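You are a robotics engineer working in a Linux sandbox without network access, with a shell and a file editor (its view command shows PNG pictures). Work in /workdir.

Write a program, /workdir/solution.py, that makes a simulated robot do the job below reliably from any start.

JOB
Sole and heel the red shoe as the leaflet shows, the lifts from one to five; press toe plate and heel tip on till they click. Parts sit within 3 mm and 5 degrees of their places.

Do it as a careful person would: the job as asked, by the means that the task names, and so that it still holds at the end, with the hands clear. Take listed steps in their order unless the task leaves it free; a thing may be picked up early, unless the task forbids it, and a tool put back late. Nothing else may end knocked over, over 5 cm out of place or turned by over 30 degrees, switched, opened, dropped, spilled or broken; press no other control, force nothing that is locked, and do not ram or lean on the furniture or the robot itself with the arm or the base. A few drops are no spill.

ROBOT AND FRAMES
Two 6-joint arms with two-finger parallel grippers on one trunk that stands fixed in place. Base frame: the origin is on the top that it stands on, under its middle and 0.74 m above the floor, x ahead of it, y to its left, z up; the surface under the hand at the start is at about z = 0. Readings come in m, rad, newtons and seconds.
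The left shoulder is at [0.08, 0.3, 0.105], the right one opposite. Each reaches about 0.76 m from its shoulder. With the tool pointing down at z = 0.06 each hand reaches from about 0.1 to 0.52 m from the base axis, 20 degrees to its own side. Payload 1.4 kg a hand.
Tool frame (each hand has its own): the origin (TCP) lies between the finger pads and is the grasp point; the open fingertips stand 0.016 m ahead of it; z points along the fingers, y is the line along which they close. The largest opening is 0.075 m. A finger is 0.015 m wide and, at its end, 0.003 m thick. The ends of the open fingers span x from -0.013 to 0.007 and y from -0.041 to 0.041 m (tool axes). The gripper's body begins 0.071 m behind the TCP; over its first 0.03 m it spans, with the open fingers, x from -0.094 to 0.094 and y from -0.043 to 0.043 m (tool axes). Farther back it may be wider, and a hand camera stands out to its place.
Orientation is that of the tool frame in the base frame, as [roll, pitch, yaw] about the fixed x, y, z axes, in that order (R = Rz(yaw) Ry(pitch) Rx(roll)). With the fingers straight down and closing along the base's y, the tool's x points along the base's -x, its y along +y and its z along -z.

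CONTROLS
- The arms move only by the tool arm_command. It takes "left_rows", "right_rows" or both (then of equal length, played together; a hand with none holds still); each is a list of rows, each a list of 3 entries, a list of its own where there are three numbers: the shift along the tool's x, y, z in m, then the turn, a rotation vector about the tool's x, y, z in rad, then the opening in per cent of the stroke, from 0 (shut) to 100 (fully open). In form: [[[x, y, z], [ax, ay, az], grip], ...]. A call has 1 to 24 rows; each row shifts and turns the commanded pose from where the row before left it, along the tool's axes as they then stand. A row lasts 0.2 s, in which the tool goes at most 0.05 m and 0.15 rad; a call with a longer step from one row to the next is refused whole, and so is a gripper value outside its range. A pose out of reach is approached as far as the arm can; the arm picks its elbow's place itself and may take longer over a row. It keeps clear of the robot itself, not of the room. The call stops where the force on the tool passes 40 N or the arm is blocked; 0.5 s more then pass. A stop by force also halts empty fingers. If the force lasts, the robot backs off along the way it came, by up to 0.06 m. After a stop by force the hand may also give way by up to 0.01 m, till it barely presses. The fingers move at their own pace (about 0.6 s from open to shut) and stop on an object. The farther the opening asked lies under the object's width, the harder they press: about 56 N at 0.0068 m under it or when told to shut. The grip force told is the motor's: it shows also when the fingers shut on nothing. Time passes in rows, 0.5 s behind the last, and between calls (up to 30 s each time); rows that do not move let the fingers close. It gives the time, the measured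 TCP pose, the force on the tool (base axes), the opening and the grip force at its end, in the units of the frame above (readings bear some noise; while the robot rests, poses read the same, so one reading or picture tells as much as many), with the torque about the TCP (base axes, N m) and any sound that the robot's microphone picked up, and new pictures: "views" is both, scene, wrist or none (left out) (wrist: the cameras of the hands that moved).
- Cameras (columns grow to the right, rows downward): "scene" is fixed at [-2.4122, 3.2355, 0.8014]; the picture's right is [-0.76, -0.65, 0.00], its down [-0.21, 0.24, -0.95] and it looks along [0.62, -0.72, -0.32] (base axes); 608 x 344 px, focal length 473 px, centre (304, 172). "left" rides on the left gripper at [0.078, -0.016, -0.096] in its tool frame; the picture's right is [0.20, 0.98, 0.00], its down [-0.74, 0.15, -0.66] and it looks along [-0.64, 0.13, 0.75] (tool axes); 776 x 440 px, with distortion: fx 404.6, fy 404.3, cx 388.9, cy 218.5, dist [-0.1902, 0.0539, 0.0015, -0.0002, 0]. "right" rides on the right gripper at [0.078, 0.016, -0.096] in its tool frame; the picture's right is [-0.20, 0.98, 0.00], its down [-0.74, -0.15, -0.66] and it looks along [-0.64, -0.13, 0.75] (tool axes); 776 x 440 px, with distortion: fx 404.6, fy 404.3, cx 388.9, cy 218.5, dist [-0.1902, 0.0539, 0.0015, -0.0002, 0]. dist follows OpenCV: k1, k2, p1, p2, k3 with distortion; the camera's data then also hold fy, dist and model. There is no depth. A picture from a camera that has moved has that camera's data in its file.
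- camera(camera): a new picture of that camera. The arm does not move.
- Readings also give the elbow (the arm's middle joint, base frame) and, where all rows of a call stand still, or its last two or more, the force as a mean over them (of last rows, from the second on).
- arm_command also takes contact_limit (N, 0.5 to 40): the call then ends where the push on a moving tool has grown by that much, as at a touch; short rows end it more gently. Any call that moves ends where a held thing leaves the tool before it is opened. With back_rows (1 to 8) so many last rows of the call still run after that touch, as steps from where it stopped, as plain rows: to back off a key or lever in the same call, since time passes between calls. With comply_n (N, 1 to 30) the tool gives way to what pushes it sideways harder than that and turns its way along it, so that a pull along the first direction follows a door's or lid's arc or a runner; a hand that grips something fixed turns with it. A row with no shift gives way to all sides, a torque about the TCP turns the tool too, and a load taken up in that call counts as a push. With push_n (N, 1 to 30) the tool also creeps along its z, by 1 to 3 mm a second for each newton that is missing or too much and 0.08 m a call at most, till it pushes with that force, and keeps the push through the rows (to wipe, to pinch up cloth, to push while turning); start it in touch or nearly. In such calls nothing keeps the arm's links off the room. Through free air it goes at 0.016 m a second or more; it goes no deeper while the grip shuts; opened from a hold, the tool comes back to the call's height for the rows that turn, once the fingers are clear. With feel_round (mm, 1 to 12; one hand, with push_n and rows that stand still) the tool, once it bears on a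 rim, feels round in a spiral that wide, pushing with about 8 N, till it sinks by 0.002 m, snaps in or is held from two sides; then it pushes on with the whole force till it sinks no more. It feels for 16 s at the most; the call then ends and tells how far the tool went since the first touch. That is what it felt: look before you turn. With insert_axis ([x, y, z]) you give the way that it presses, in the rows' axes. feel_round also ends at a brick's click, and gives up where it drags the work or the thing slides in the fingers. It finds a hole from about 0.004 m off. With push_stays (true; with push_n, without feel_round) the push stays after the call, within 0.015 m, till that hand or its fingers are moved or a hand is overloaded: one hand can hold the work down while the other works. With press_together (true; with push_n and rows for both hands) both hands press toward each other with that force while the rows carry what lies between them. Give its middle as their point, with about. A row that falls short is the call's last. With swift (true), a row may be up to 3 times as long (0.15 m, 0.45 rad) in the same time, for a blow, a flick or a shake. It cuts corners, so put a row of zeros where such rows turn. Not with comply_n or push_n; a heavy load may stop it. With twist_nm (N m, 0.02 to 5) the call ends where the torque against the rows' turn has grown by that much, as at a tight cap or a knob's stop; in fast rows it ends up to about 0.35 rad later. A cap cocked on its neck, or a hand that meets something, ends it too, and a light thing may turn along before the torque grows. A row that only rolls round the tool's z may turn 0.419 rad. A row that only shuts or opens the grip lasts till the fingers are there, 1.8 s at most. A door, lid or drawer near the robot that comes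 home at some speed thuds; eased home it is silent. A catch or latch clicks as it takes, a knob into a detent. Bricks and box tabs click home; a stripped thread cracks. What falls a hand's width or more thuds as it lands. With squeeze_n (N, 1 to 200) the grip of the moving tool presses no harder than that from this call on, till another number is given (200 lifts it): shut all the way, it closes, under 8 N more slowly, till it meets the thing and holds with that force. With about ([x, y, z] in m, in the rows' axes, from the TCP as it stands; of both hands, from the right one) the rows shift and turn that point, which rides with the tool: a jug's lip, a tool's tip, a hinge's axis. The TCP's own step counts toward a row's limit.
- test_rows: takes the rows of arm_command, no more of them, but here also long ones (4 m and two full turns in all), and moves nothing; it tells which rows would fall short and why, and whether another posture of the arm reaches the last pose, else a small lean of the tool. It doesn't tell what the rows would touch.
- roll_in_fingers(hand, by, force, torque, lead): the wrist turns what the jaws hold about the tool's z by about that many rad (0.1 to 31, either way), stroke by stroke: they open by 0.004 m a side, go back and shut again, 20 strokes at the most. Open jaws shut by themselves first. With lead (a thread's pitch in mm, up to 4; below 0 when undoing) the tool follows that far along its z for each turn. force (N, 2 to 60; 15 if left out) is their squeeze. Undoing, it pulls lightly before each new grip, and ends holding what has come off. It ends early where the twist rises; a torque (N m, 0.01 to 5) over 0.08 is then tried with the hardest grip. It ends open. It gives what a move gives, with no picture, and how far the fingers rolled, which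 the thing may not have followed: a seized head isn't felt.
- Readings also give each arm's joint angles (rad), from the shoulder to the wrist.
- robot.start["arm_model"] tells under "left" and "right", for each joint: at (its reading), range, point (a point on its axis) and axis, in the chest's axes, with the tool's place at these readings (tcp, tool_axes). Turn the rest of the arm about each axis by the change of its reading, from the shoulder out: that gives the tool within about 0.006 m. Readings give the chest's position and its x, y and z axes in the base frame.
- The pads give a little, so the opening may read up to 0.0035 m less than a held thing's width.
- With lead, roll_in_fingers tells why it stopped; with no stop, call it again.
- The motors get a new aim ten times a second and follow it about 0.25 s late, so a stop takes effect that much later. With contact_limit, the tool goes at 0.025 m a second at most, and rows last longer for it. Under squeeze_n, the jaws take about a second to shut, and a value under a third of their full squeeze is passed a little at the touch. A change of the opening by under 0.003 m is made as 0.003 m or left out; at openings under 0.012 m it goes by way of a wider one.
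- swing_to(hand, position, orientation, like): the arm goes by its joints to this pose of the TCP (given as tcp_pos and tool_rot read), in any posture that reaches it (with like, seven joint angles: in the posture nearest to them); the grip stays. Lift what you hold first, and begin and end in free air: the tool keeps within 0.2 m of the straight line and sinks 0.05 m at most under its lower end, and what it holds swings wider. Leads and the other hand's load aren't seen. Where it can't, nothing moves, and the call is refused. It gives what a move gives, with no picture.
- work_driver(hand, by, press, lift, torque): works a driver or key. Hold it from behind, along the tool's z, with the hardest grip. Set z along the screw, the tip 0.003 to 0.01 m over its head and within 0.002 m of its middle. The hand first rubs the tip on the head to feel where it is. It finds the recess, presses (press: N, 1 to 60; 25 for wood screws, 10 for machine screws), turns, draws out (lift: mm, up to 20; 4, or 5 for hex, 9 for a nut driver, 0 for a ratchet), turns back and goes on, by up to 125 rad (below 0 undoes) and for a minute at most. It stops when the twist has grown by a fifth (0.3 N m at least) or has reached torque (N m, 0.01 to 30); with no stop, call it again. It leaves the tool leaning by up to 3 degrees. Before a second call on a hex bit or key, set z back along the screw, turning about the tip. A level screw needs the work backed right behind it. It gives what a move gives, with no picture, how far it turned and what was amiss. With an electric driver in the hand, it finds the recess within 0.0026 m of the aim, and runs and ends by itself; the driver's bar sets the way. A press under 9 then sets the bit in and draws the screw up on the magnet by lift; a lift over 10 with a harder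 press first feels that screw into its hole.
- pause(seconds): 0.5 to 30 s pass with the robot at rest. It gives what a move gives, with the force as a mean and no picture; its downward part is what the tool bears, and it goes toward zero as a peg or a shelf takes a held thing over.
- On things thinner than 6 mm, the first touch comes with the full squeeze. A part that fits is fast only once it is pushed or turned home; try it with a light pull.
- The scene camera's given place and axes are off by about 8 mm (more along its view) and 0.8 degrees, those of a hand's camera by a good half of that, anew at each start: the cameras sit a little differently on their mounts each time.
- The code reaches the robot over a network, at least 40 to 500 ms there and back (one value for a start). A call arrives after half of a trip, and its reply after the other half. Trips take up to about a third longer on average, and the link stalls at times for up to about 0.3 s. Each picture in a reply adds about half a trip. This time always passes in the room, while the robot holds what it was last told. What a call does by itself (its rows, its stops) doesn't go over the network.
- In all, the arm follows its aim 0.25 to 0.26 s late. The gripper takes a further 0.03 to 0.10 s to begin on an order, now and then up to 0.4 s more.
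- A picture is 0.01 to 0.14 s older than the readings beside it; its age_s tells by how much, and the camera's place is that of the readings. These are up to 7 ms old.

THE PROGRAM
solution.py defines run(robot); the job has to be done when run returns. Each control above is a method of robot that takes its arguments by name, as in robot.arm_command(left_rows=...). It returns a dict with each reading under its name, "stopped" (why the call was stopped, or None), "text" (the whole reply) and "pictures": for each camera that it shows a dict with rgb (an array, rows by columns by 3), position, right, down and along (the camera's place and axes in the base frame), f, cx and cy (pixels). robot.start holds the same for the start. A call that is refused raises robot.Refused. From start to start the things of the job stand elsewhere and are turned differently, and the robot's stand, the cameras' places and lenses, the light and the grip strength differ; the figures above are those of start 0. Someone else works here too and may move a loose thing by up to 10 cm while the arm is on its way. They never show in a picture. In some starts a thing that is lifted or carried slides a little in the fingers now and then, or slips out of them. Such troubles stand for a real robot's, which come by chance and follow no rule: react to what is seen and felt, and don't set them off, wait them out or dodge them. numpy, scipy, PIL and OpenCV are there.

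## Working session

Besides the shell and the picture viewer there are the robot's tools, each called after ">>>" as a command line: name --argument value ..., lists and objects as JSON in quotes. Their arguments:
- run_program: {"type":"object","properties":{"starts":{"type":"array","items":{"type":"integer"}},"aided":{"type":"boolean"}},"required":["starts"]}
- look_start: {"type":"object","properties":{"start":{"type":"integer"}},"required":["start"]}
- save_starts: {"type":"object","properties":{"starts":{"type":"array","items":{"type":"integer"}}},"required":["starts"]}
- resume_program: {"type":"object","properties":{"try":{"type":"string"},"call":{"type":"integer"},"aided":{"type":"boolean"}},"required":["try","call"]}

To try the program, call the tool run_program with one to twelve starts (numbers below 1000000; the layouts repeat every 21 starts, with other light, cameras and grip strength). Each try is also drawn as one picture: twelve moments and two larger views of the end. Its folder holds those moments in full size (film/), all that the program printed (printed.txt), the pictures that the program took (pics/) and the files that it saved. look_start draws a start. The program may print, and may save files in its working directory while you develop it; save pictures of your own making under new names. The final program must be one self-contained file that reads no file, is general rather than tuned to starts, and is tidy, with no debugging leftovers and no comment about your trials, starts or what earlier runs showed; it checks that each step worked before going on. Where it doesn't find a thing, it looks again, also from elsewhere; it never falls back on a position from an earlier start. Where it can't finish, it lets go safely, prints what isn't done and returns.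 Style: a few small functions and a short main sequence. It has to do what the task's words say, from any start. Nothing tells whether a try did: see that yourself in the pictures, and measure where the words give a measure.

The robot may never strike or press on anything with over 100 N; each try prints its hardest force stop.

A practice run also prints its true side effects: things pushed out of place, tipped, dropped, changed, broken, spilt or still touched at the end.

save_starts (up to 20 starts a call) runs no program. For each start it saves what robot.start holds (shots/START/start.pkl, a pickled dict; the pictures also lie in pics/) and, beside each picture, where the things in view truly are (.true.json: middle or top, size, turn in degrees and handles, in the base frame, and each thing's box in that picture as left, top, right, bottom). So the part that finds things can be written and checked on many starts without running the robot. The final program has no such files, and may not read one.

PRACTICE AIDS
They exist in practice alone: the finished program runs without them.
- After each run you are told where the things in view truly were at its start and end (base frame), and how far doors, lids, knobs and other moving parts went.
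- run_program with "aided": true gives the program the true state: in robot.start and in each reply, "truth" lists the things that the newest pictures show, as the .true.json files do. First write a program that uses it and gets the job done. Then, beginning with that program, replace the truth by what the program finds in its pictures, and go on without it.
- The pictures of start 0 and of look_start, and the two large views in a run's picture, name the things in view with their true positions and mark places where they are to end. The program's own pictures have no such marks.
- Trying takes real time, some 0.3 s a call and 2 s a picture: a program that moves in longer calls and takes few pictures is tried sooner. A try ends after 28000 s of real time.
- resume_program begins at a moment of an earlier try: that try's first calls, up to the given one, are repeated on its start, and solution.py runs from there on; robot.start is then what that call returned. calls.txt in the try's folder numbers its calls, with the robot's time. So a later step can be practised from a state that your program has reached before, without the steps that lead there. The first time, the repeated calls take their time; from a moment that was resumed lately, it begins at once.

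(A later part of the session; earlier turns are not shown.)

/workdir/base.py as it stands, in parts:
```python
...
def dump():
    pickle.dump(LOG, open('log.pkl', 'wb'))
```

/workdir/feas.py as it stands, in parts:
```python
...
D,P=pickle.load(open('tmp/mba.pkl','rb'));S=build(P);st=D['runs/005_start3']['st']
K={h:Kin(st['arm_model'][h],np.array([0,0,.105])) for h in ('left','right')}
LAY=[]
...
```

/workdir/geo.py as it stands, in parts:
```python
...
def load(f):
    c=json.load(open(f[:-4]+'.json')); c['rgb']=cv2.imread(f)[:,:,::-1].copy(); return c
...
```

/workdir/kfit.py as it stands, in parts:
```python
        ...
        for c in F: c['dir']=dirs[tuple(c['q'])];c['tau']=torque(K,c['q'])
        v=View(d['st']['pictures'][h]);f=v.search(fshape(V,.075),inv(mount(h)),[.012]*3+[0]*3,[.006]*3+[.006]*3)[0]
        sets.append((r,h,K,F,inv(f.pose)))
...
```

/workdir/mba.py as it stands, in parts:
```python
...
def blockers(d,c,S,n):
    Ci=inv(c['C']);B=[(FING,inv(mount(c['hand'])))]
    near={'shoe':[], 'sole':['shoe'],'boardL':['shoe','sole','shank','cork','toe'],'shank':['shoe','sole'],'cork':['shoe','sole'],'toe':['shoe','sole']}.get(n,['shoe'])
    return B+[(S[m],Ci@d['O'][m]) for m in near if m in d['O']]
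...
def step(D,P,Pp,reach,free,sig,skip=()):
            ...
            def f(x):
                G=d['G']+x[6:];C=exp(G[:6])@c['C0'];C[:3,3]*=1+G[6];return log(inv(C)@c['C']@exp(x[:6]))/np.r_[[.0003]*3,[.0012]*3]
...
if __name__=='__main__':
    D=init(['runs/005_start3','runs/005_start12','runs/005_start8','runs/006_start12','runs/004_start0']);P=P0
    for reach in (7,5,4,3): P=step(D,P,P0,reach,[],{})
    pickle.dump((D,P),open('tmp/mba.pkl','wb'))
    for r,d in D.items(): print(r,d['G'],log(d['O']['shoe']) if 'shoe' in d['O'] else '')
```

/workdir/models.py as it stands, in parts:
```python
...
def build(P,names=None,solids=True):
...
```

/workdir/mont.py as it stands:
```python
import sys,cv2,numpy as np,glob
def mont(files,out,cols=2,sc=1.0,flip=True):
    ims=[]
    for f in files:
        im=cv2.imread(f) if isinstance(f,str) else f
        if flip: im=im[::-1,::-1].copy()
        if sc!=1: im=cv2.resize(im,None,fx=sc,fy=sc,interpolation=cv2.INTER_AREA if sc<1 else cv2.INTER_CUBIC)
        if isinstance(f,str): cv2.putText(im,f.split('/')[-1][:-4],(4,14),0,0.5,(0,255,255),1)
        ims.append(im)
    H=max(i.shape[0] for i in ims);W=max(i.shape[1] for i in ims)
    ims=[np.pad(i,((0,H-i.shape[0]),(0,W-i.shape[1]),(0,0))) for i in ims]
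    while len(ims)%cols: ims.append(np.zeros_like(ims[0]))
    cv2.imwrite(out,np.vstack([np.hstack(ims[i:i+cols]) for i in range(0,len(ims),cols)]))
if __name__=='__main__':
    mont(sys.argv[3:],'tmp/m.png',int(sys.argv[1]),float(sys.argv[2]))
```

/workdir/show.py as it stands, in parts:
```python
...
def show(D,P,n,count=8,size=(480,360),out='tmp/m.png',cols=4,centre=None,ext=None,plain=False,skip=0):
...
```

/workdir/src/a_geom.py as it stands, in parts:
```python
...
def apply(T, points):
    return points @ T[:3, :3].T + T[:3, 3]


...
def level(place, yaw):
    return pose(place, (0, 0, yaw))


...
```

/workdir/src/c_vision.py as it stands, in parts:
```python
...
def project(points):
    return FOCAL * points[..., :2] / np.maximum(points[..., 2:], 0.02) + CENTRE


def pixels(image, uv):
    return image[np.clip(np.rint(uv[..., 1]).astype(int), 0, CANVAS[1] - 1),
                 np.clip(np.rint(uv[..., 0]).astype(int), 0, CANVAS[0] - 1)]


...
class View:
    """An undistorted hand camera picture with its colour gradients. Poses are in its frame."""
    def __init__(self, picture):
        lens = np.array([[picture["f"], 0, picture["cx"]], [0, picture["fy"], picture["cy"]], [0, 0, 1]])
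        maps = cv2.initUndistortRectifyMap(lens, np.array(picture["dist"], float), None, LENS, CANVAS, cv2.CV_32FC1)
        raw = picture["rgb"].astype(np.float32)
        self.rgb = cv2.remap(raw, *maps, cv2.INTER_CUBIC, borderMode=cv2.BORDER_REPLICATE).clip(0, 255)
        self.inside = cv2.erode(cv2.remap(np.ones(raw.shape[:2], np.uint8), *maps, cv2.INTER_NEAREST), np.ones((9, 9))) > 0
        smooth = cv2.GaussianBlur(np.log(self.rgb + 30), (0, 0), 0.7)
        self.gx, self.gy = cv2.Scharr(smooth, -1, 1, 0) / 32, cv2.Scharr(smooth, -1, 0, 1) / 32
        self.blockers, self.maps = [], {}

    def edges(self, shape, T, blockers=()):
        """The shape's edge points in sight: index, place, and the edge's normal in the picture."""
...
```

```bash
cd /workdir; df -h . | tail -1; python3 - <<'E'
from mba import *
D,P=pickle.load(open('tmp/mba.pkl','rb'))
for k in ('welt','pocket','cork','toe'): print(k,[tuple(x) for x in P[k].round(1).tolist()])
st=D['runs/005_start3']['st'];print({k:v for k,v in st['arm_model']['left'].items()});print([k for k in st]);print({k:v for k,v in st['pictures']['left'].items() if k!='rgb'})
# colours of tops
S=build(P)
for r,d in D.items():
    out={}
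    for c in d['F']:
        v=View(c)
        for n,U in d['O'].items():
            if n in('shoe','boardL','boardR'): continue
            T=inv(c['C'])@U;k,p,_=v.edges(S[n],T,blockers(d,c,S,n))
            if len(k)<.5*len(S[n].points): continue
            top=S[n].points[~S[n].walls.any(1)];pts=top*.8+.2*top.mean(0)
            out.setdefault(n,[]).append(np.median(pixels(v.rgb,project(apply(T,pts))),0))
    print(r)
    for n,L in sorted(out.items()):
        L=np.log(np.array(L)+10);f=np.c_[L[:,0]-L[:,1],L[:,2]-L[:,1],L[:,1]];print('  ',n,len(L),f.mean(0).round(2),f.std(0).round(2))
E
cat runs/007_start3/calls.txt | head -5; ls runs/007_start3
```

```text
/dev/vda        252G  2.3G   79G   3% /
welt [(-22.3, -0.0), (-21.9, -5.1), (-21.0, -10.6), (-15.3, -16.2), (-6.5, -20.0), (1.8, -22.4), (11.8, -24.6), (24.0, -25.6), (38.0, -26.0), (62.1, -25.7), (74.2, -28.2), (88.2, -31.9), (102.2, -35.5), (120.2, -39.8), (135.7, -41.9), (147.9, -41.0), (161.9, -39.5), (175.6, -36.9), (187.4, -32.4), (197.2, -27.4), (203.7, -21.4), (206.2, -12.9), (206.5, -6.1), (205.8, 2.3), (202.7, 8.9), (195.2, 15.9), (184.7, 22.1), (172.6, 27.5), (160.5, 31.0), (148.4, 33.8), (136.1, 36.2), (120.0, 35.8), (103.9, 34.1), (89.8, 32.2), (75.7, 30.0), (62.1, 27.7), (38.0, 26.6), (23.9, 25.2), (11.8, 23.5), (2.1, 20.8), (-6.0, 18.1), (-14.2, 14.2), (-19.9, 9.5), (-21.8, 5.2)]
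pocket [(128.9, -29.2), (131.7, -28.9), (133.2, -30.0), (145.8, -29.4), (159.6, -27.8), (171.4, -25.7), (179.3, -22.8), (181.1, -22.3), (181.1, 8.5), (180.6, 12.3), (171.5, 17.0), (160.4, 20.5), (146.3, 23.8), (133.3, 26.2), (129.5, 24.6), (128.8, 21.6)]
cork [(129.6, -28.7), (132.2, -29.1), (133.4, -29.9), (145.8, -29.1), (159.7, -27.4), (171.5, -25.1), (178.6, -22.5), (179.6, -22.4), (179.4, 8.0), (179.6, 10.7), (171.1, 15.2), (160.2, 18.7), (146.1, 21.9), (133.4, 24.2), (130.5, 23.5), (129.3, 20.9)]
toe [(180.8, -33.0), (189.1, -29.2), (196.1, -25.6), (202.1, -20.3), (204.3, -13.0), (204.5, -6.1), (203.8, 1.7), (201.1, 7.7), (193.7, 14.2), (180.8, 21.5)]
{'at': [0.00454, 0.4283, 0.0, 1.35926, 1.34547, 1.56521, 0.00925], 'range': [[-2.58309, 3.01942], [-1.53589, 2.05949], [0.0, 0.0], [0.03491, 3.05433], [-1.53589, 1.53589], [0.03491, 3.10669], [-2.05949, 2.05949]], 'point': [[0.06, 0.3, -0.0409], [0.08, 0.2999, 0.0], [0.08, 0.2999, 0.0], [0.1897, 0.2994, 0.2402], [0.4418, 0.2982, 0.246], [0.482, 0.2981, 0.1724], [0.4427, 0.298, 0.1368]], 'axis': [[0.0, 0.0, -1.0], [0.0046, 1.0, 0.0], [0.0, 0.0, 0.0], [0.0046, 1.0, 0.0], [0.0046, 1.0, 0.0], [1.0, -0.0046, 0.0084], [-0.0083, 0.0056, 1.0]], 'slides': [False, False, False, False, False, False, False], 'tcp': [0.3998, 0.2971, 0.0054], 'tool_axes': [[-1.0, -0.0047, -0.0083], [-0.0046, 1.0, -0.0056], [0.0083, -0.0056, -1.0]]}
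['stopped', 'text', 'time', 'left_tcp_pos', 'left_tool_rot', 'left_ft_force', 'left_wrist_torque', 'left_grip_width', 'left_finger_force', 'left_joint angles', 'left_elbow', 'right_tcp_pos', 'right_tool_rot', 'right_ft_force', 'right_wrist_torque', 'right_grip_width', 'right_finger_force', 'right_joint angles', 'right_elbow', 'chest position', 'chest axes', 'truth', 'pictures', 'arm_model']
{'position': array([0.321, 0.28 , 0.205]), 'right': array([-0.206,  0.979, -0.007]), 'down': array([0.732, 0.159, 0.662]), 'along': array([ 0.649,  0.131, -0.749]), 'f': 404.6, 'cx': 388.9, 'cy': 218.5, 'fy': 404.3, 'dist': array([-0.19 ,  0.054,  0.002, -0.   ,  0.   ]), 'model': 'radial', 'age_s': 0.053}
runs/005_start3
   cork 9 [ 0.44 -0.67  4.5 ] [0.02 0.07 0.09]
   lift1 9 [ 0.67 -0.59  3.89] [0.03 0.09 0.05]
   lift2 8 [ 0.12 -0.21  5.26] [0.01 0.01 0.05]
   lift3 13 [ 1.37 -0.27  3.54] [0.04 0.08 0.19]
   lift4 6 [ 0.35 -0.52  4.85] [0.02 0.04 0.06]
   lift5 13 [ 0.05 -0.04  4.64] [0.01 0.01 0.1 ]
   shank 9 [0.   0.01 4.86] [0.03 0.07 0.13]
   sole 12 [ 0.32 -0.48  4.89] [0.01 0.05 0.11]
   tip 7 [0.17 0.13 2.9 ] [0.02 0.02 0.05]
   toe 13 [ 0.31 -1.39  4.59] [0.04 0.38 0.3 ]
runs/005_start12
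   cork 6 [ 0.31 -0.41  4.78] [0.01 0.05 0.12]
   lift1 7 [ 0.6  -0.48  3.98] [0.01 0.02 0.04]
   lift2 6 [ 0.04 -0.15  5.28] [0.   0.   0.04]
   lift3 5 [ 1.22 -0.07  3.79] [0.01 0.02 0.06]
   lift4 5 [ 0.26 -0.43  4.94] [0.   0.01 0.06]
   lift5 4 [-0.03  0.02  4.73] [0.   0.   0.04]
   shank 4 [-0.09  0.11  5.02] [0.01 0.01 0.06]
   sole 10 [ 0.21 -0.33  5.15] [0.01 0.02 0.07]
   tip 7 [-0.07  0.24  3.12] [0.02 0.02 0.04]
   toe 9 [ 0.19 -1.1   4.73] [0.08 0.55 0.43]
runs/005_start8
   cork 9 [ 0.41 -0.55  4.58] [0.01 0.05 0.08]
   lift1 7 [ 0.65 -0.57  3.89] [0.01 0.03 0.04]
   lift2 4 [ 0.11 -0.21  5.23] [0.   0.01 0.04]
   lift4 4 [ 0.35 -0.57  4.76] [0.   0.02 0.04]
   lift5 6 [ 0.04 -0.03  4.7 ] [0.   0.   0.04]
   shank 5 [-0.02  0.05  4.96] [0.01 0.   0.08]
   sole 12 [ 0.27 -0.37  5.11] [0.01 0.06 0.12]
   tip 6 [0.14 0.07 3.07] [0.01 0.02 0.13]
   toe 11 [ 0.28 -1.42  4.51] [0.02 0.16 0.12]
runs/006_start12
   lift1 2 [ 0.66 -0.53  3.95] [0.03 0.07 0.08]
   lift2 1 [ 0.12 -0.17  5.33] [0. 0. 0.]
   lift3 1 [ 1.18 -0.07  4.01] [0. 0. 0.]
   lift4 1 [ 0.33 -0.43  5.06] [0. 0. 0.]
   lift5 2 [ 0.04 -0.02  4.86] [0.   0.   0.01]
   tip 1 [0.05 0.22 2.88] [0. 0. 0.]
runs/004_start0
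   cork 4 [ 0.39 -0.63  4.51] [0.02 0.04 0.04]
   lift1 7 [ 0.52 -0.64  3.77] [0.21 0.08 0.2 ]
   lift2 7 [ 0.09 -0.22  5.19] [0.01 0.03 0.04]
   lift3 5 [ 1.17 -0.28  3.68] [0.04 0.07 0.15]
   lift4 6 [ 0.3  -0.52  4.88] [0.02 0.05 0.05]
   lift5 2 [ 0.01 -0.05  4.65] [0.   0.   0.01]
   shank 4 [-0.03 -0.    5.08] [0.01 0.01 0.04]
   sole 4 [ 0.27 -0.42  5.05] [0.01 0.03 0.11]
   tip 8 [ 0.03 -0.22  2.8 ] [0.07 0.08 0.16]
   toe 2 [ 0.27 -1.67  4.35] [0.   0.02 0.05]
1 1.9 s arm_command
2 2.9 s arm_command
3 3.7 s arm_command
4 4.7 s arm_command
5 5.7 s arm_command
calls.txt
film
film.png
pics
printed.txt
rec.pkl
solution.py
```

```bash
cd /workdir; python3 - <<'E'
from show import *
D,P=pickle.load(open('tmp/mba.pkl','rb'))
P['pocket']=np.array([(128.8,-28),(130.5,-29.9),(146,-29.4),(160,-27.8),(171.5,-25.7),(179.7,-23),(181.1,-21),(181.1,10.5),(179.8,12.8),(171.5,17),(160.4,20.5),(146.3,23.8),(135,26),(130.5,25.9),(128.8,24)])
P['cork']=np.array([(129.5,-28.2),(130.8,-29.7),(146,-29.1),(160,-27.4),(171.5,-25.1),(178.5,-22.7),(179.5,-21.2),(179.5,9.2),(178.6,11.2),(171.1,15.2),(160.2,18.7),(146.1,21.9),(135,24),(130.7,24),(129.5,22.6)])
P['pin'][3]=1.6
Pp={k:v.copy() for k,v in P.items()}
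free=['welt','pocket','groove','prof','pins','depth','sole','shank','cork','toe','th','heel','lifts','boards','screw']
sig={'heel':np.array([.002,1.]),'lifts':np.array([1,1,.02]),'boards':3.,'depth':2.,'screw':5.,'pocket':.15,'cork':.15}
for reach in (2,2,2,2,2): P=step(D,P,Pp,reach,free,sig)
for k in free:
    if P[k].size<20: print(k,P[k])
for k in ('welt','pocket','cork','toe'): print(k,[tuple(x) for x in P[k].round(1).tolist()])
pickle.dump((D,P),open('tmp/mba2.pkl','wb'))
pk=P['pocket'].astype(np.float32)
def cl(x):
    c=(P['cork']-[155,-3])@level([0,0,0],x[2]*DEG)[:2,:2].T+[155,-3]+x[:2];return np.array([cv2.pointPolygonTest(pk,tuple(map(float,p)),True) for p in c])
x=least_squares(lambda x:cl(x)-1,np.zeros(3),diff_step=None,x_scale=1,jac=lambda x:np.array([(cl(x+e*.05)-cl(x-e*.05))/.1 for e in np.eye(3)]).T).x;print(x,cl(x))
show(D,P,'shoe',6,(640,480),cols=3,centre=(150,-3,34),ext=45)
E
```

```text
2 {'sole': 0.83, 'boardL': 0.91, 'shoe': 0.72, 'cork': 0.74, 'toe': 0.81, 'lift2': 0.85, 'shank': 0.8, 'lift1': 0.86, 'lift3': 0.81, 'lift5': 0.82, 'tip': 0.68, 'boardR': 0.77, 'lift4': 0.8}
2 {'sole': 0.83, 'boardL': 0.91, 'shoe': 0.72, 'cork': 0.74, 'toe': 0.81, 'lift2': 0.85, 'shank': 0.8, 'lift1': 0.86, 'lift3': 0.81, 'lift5': 0.82, 'tip': 0.68, 'boardR': 0.76, 'lift4': 0.8}
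2 {'sole': 0.83, 'boardL': 0.91, 'shoe': 0.72, 'cork': 0.74, 'toe': 0.8, 'lift2': 0.85, 'shank': 0.8, 'lift1': 0.86, 'lift3': 0.81, 'lift5': 0.82, 'tip': 0.68, 'boardR': 0.76, 'lift4': 0.8}
2 {'sole': 0.83, 'boardL': 0.92, 'shoe': 0.72, 'cork': 0.74, 'toe': 0.81, 'lift2': 0.85, 'shank': 0.8, 'lift1': 0.86, 'lift3': 0.81, 'lift5': 0.82, 'tip': 0.68, 'boardR': 0.76, 'lift4': 0.8}
2 {'sole': 0.83, 'boardL': 0.92, 'shoe': 0.72, 'cork': 0.74, 'toe': 0.81, 'lift2': 0.85, 'shank': 0.8, 'lift1': 0.86, 'lift3': 0.81, 'lift5': 0.82, 'tip': 0.68, 'boardR': 0.76, 'lift4': 0.79}
groove [ 15.088 123.857   8.842   4.819]
prof [ 41.909 114.012  34.074]
pins [ 24.04  188.727   4.178 -16.803]
depth [3.559 2.926]
sole [4.792 2.048 0.   ]
shank [ 16.094 123.175   8.071   3.961   3.268   2.301]
th [3.638 3.907 5.595 6.096 1.898 2.114]
heel [[ 0.002  1.874]
 [ 0.018  7.223]
 [ 0.06  10.879]
 [ 0.14  14.594]
 [ 0.26  18.107]
 [ 0.4   21.275]
 [ 0.559 23.797]
 [ 0.75  24.779]
 [ 1.001 25.269]]
lifts [[-22.519  37.97    1.002]
 [-21.768  38.105   0.965]
 [-19.631  38.171   0.906]
 [-19.195  37.928   0.864]
 [-17.76   38.337   0.817]
 [-15.933  37.899   0.753]]
boards [129.768 114.656  87.828 125.019   6.663]
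screw [   4.019  110.125  -32.408   29.781 -106.549    5.022]
welt [(-22.2, -0.1), (-21.9, -5.1), (-20.9, -10.6), (-15.4, -16.3), (-6.6, -20.1), (1.8, -22.4), (11.8, -24.6), (24.0, -25.6), (38.0, -26.0), (62.0, -25.7), (74.2, -28.2), (88.2, -31.9), (102.2, -35.5), (120.3, -39.7), (135.6, -41.9), (148.0, -41.0), (161.9, -39.4), (175.6, -36.9), (187.4, -32.3), (197.2, -27.2), (203.6, -21.4), (206.1, -12.9), (206.5, -6.1), (205.7, 2.4), (202.7, 9.0), (195.3, 15.9), (184.7, 22.1), (172.7, 27.6), (160.5, 31.1), (148.4, 33.8), (136.0, 36.3), (120.0, 35.8), (103.9, 34.1), (89.8, 32.2), (75.7, 30.0), (62.2, 27.7), (38.0, 26.6), (23.9, 25.2), (11.7, 23.5), (2.1, 20.8), (-6.0, 18.0), (-14.2, 14.2), (-19.9, 9.6), (-21.7, 5.3)]
pocket [(128.8, -28.0), (130.5, -29.9), (146.0, -29.4), (160.0, -27.8), (171.5, -25.6), (179.6, -22.8), (181.1, -21.0), (181.1, 10.5), (179.8, 12.8), (171.5, 17.0), (160.4, 20.5), (146.3, 23.8), (135.0, 26.0), (130.6, 25.8), (128.8, 24.0)]
cork [(129.5, -28.2), (130.8, -29.7), (146.0, -29.1), (160.0, -27.4), (171.5, -25.1), (178.5, -22.7), (179.5, -21.2), (179.5, 9.2), (178.6, 11.3), (171.1, 15.2), (160.2, 18.7), (146.1, 21.9), (135.0, 24.0), (130.7, 24.0), (129.4, 22.6)]
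toe [(180.7, -32.7), (189.1, -29.0), (196.0, -25.4), (202.0, -20.1), (204.1, -13.0), (204.4, -6.1), (203.7, 1.8), (201.1, 7.7), (193.7, 14.3), (180.7, 21.7)]
[ 0.488  0.725 -0.173] [1.087 0.957 1.041 1.023 1.005 1.03  1.132 1.123 1.019 0.962 0.983 1.013 1.071 1.022 1.196]
```

View /workdir/tmp/m.png

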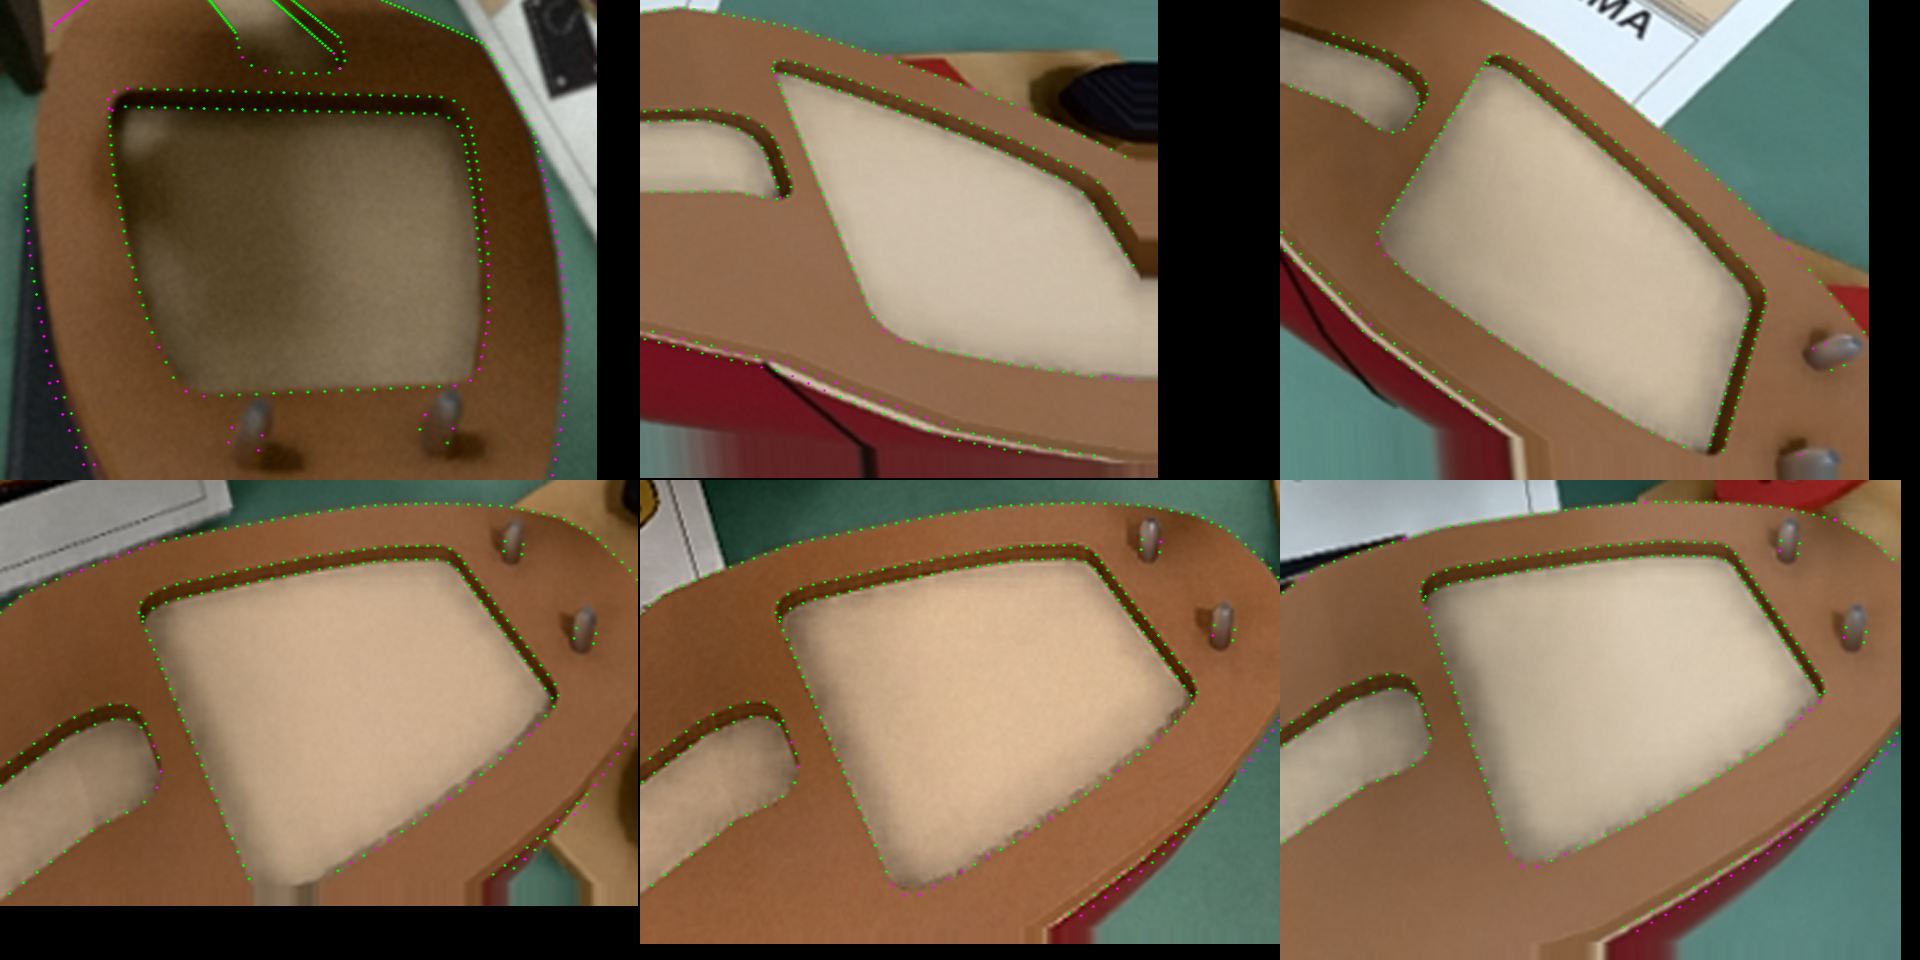

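```bash
cd /workdir; python3 - <<'E'
s=open('src/c_vision.py').read()
s=s.replace("""        smooth = cv2.GaussianBlur(np.log(self.rgb + 30), (0, 0), 0.7)
        self.gx, self.gy = cv2.Scharr(smooth, -1, 1, 0) / 32, cv2.Scharr(smooth, -1, 0, 1) / 32
""","""        smooth, light = cv2.GaussianBlur(self.rgb, (0, 0), 0.7), 32 * (cv2.GaussianBlur(self.rgb, (0, 0), 8) + 30)
        self.gx, self.gy = cv2.Scharr(smooth, -1, 1, 0) / light, cv2.Scharr(smooth, -1, 0, 1) / light
""")
open('src/c_vision.py','w').write(s)
E
python3 - <<'E'
from show import *
D,P=pickle.load(open('tmp/mba2.pkl','rb'))
Pp={k:v.copy() for k,v in P.items()}
free=['welt','pocket','groove','prof','pins','pin','depth','sole','shank','cork','toe','th','heel','lifts','boards','screw']
sig={'heel':np.array([.002,1.]),'lifts':np.array([1,1,.02]),'boards':3.,'depth':2.,'screw':5.,'pocket':.15,'cork':.15,'pin':np.array([1,1,1,.001])}
for reach in (2,2,2,2,2,2): P=step(D,P,Pp,reach,free,sig)
for k in free:
    if P[k].size<20: print(k,P[k])
for k in ('welt','pocket','cork','toe'): print(k,[tuple(x) for x in P[k].round(1).tolist()])
pickle.dump((D,P),open('tmp/mba3.pkl','wb'));S=build(P)
print({n:(np.ptp(s.points,axis=0)*1e3).round(1).tolist() for n,s in S.items()})
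E
python3 fing.py
```

```text
2 {'sole': 0.84, 'boardL': 0.91, 'shoe': 0.72, 'cork': 0.73, 'toe': 0.8, 'lift2': 0.85, 'shank': 0.78, 'lift1': 0.84, 'lift3': 0.8, 'lift5': 0.8, 'tip': 0.66, 'boardR': 0.75, 'lift4': 0.78}
2 {'sole': 0.84, 'boardL': 0.91, 'shoe': 0.72, 'cork': 0.73, 'toe': 0.81, 'lift2': 0.86, 'shank': 0.79, 'lift1': 0.85, 'lift3': 0.81, 'lift5': 0.81, 'tip': 0.67, 'boardR': 0.76, 'lift4': 0.79}
2 {'sole': 0.84, 'boardL': 0.92, 'shoe': 0.73, 'cork': 0.73, 'toe': 0.81, 'lift2': 0.86, 'shank': 0.79, 'lift1': 0.85, 'lift3': 0.81, 'lift5': 0.81, 'tip': 0.67, 'boardR': 0.77, 'lift4': 0.79}
2 {'sole': 0.84, 'boardL': 0.91, 'shoe': 0.73, 'cork': 0.73, 'toe': 0.81, 'lift2': 0.86, 'shank': 0.8, 'lift1': 0.85, 'lift3': 0.81, 'lift5': 0.81, 'tip': 0.67, 'boardR': 0.77, 'lift4': 0.79}
2 {'sole': 0.84, 'boardL': 0.91, 'shoe': 0.73, 'cork': 0.73, 'toe': 0.81, 'lift2': 0.86, 'shank': 0.79, 'lift1': 0.85, 'lift3': 0.81, 'lift5': 0.81, 'tip': 0.67, 'boardR': 0.77, 'lift4': 0.79}
2 {'sole': 0.84, 'boardL': 0.91, 'shoe': 0.73, 'cork': 0.73, 'toe': 0.81, 'lift2': 0.86, 'shank': 0.79, 'lift1': 0.86, 'lift3': 0.81, 'lift5': 0.81, 'tip': 0.67, 'boardR': 0.77, 'lift4': 0.79}
groove [ 15.064 123.844   8.854   4.776]
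prof [ 41.883 113.945  34.095]
pins [ 24.01  188.717   4.292 -16.685]
pin [ 1.968 39.     9.     1.6  ]
depth [3.749 2.709]
sole [4.753 2.129 0.   ]
shank [ 16.069 123.116   8.034   3.939   3.188   2.417]
th [3.642 3.933 5.7   6.27  2.004 2.269]
heel [[ 0.003  1.719]
 [ 0.018  7.127]
 [ 0.06  10.863]
 [ 0.14  14.569]
 [ 0.26  18.078]
 [ 0.4   21.237]
 [ 0.559 23.753]
 [ 0.75  24.74 ]
 [ 1.001 25.259]]
lifts [[-22.626  37.905   1.003]
 [-21.694  38.044   0.962]
 [-19.897  38.084   0.908]
 [-19.166  37.883   0.862]
 [-17.763  38.173   0.815]
 [-15.814  38.251   0.755]]
boards [129.679 114.56   87.697 124.915   6.692]
screw [   4.03   110.131  -32.398   29.804 -106.607    4.948]
welt [(-22.2, -0.2), (-21.9, -5.1), (-20.9, -10.5), (-15.5, -16.3), (-6.6, -20.2), (1.8, -22.5), (11.7, -24.7), (24.0, -25.7), (38.0, -26.1), (62.0, -25.7), (74.3, -28.2), (88.2, -31.9), (102.2, -35.5), (120.3, -39.6), (135.6, -41.8), (148.0, -40.9), (161.8, -39.3), (175.5, -36.8), (187.4, -32.3), (197.2, -27.1), (203.5, -21.4), (206.0, -13.0), (206.4, -6.1), (205.7, 2.6), (202.6, 9.1), (195.3, 15.9), (184.7, 22.1), (172.7, 27.6), (160.5, 31.1), (148.4, 33.8), (135.9, 36.3), (120.1, 35.9), (103.9, 34.1), (89.8, 32.2), (75.7, 30.0), (62.3, 27.7), (38.0, 26.5), (23.9, 25.1), (11.7, 23.4), (2.1, 20.8), (-6.1, 18.0), (-14.2, 14.2), (-19.8, 9.6), (-21.6, 5.5)]
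pocket [(128.8, -28.0), (130.5, -29.9), (146.0, -29.4), (160.0, -27.8), (171.5, -25.6), (179.6, -22.8), (181.1, -20.9), (181.1, 10.5), (179.9, 12.9), (171.5, 17.1), (160.4, 20.6), (146.3, 23.9), (135.0, 26.0), (130.6, 25.7), (128.8, 23.9)]
cork [(129.5, -28.2), (130.8, -29.7), (146.0, -29.0), (160.0, -27.3), (171.5, -25.1), (178.4, -22.6), (179.5, -21.2), (179.4, 9.2), (178.7, 11.3), (171.1, 15.2), (160.2, 18.7), (146.1, 21.9), (135.0, 24.0), (130.7, 23.9), (129.4, 22.6)]
toe [(180.7, -32.6), (189.0, -29.0), (196.0, -25.3), (202.0, -19.9), (204.1, -13.1), (204.4, -6.2), (203.7, 1.9), (201.1, 7.8), (193.8, 14.4), (180.6, 21.9)]
{'shoe': [228.5, 78.0, 145.5], 'sole': [228.5, 78.0, 38.8], 'shank': [107.0, 16.1, 37.3], 'cork': [50.1, 53.7, 3.6], 'toe': [23.8, 53.5, 3.9], 'lift1': [60.4, 50.6, 5.7], 'lift2': [59.6, 48.5, 5.7], 'lift3': [57.9, 45.8, 5.7], 'lift4': [56.9, 43.5, 5.7], 'lift5': [55.8, 41.1, 5.7], 'tip': [54.0, 38.1, 6.3], 'boardL': [259.4, 229.1, 6.7], 'boardR': [175.4, 249.8, 6.7]}
10 0.52 0.55
8 0.63 0.83
6 0.68 0.93
5 0.71 0.94
4 0.73 0.94
3 0.76 0.94
3 0.79 0.94
2 0.79 0.94
2 0.8 0.94
2 0.8 0.94
2 0.8 0.94
[[  6.633   2.817  14.26 ]
 [  6.706   7.619 -12.81 ]
 [  6.858  23.883 -52.   ]
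 [  6.605   0.001  14.239]
 [ -4.205  -0.002  14.187]
 [-17.285   0.074   0.   ]
 [-51.154   2.453 -37.   ]]
[[ 4.936 -1.175 -1.062 -0.128 -0.076  0.289]
 [-2.571  0.402  2.274  0.111  0.016  0.251]] [ 0.164  0.549 -0.173  0.007  0.025  0.045] [4.169 2.552 4.61  0.175 0.114 0.252] [0.92 0.9  0.95 0.9  0.95 0.92 0.96 0.96 0.96 0.94 0.88 0.97 0.94 0.96 0.85 0.96 0.97 0.98 0.9  0.95 0.94 0.98 0.93 0.98 0.96 0.96 0.96 0.97 0.91 0.93 0.9  0.95 0.94 0.97 0.96 0.93 0.92 0.92 0.93
 0.97]
```

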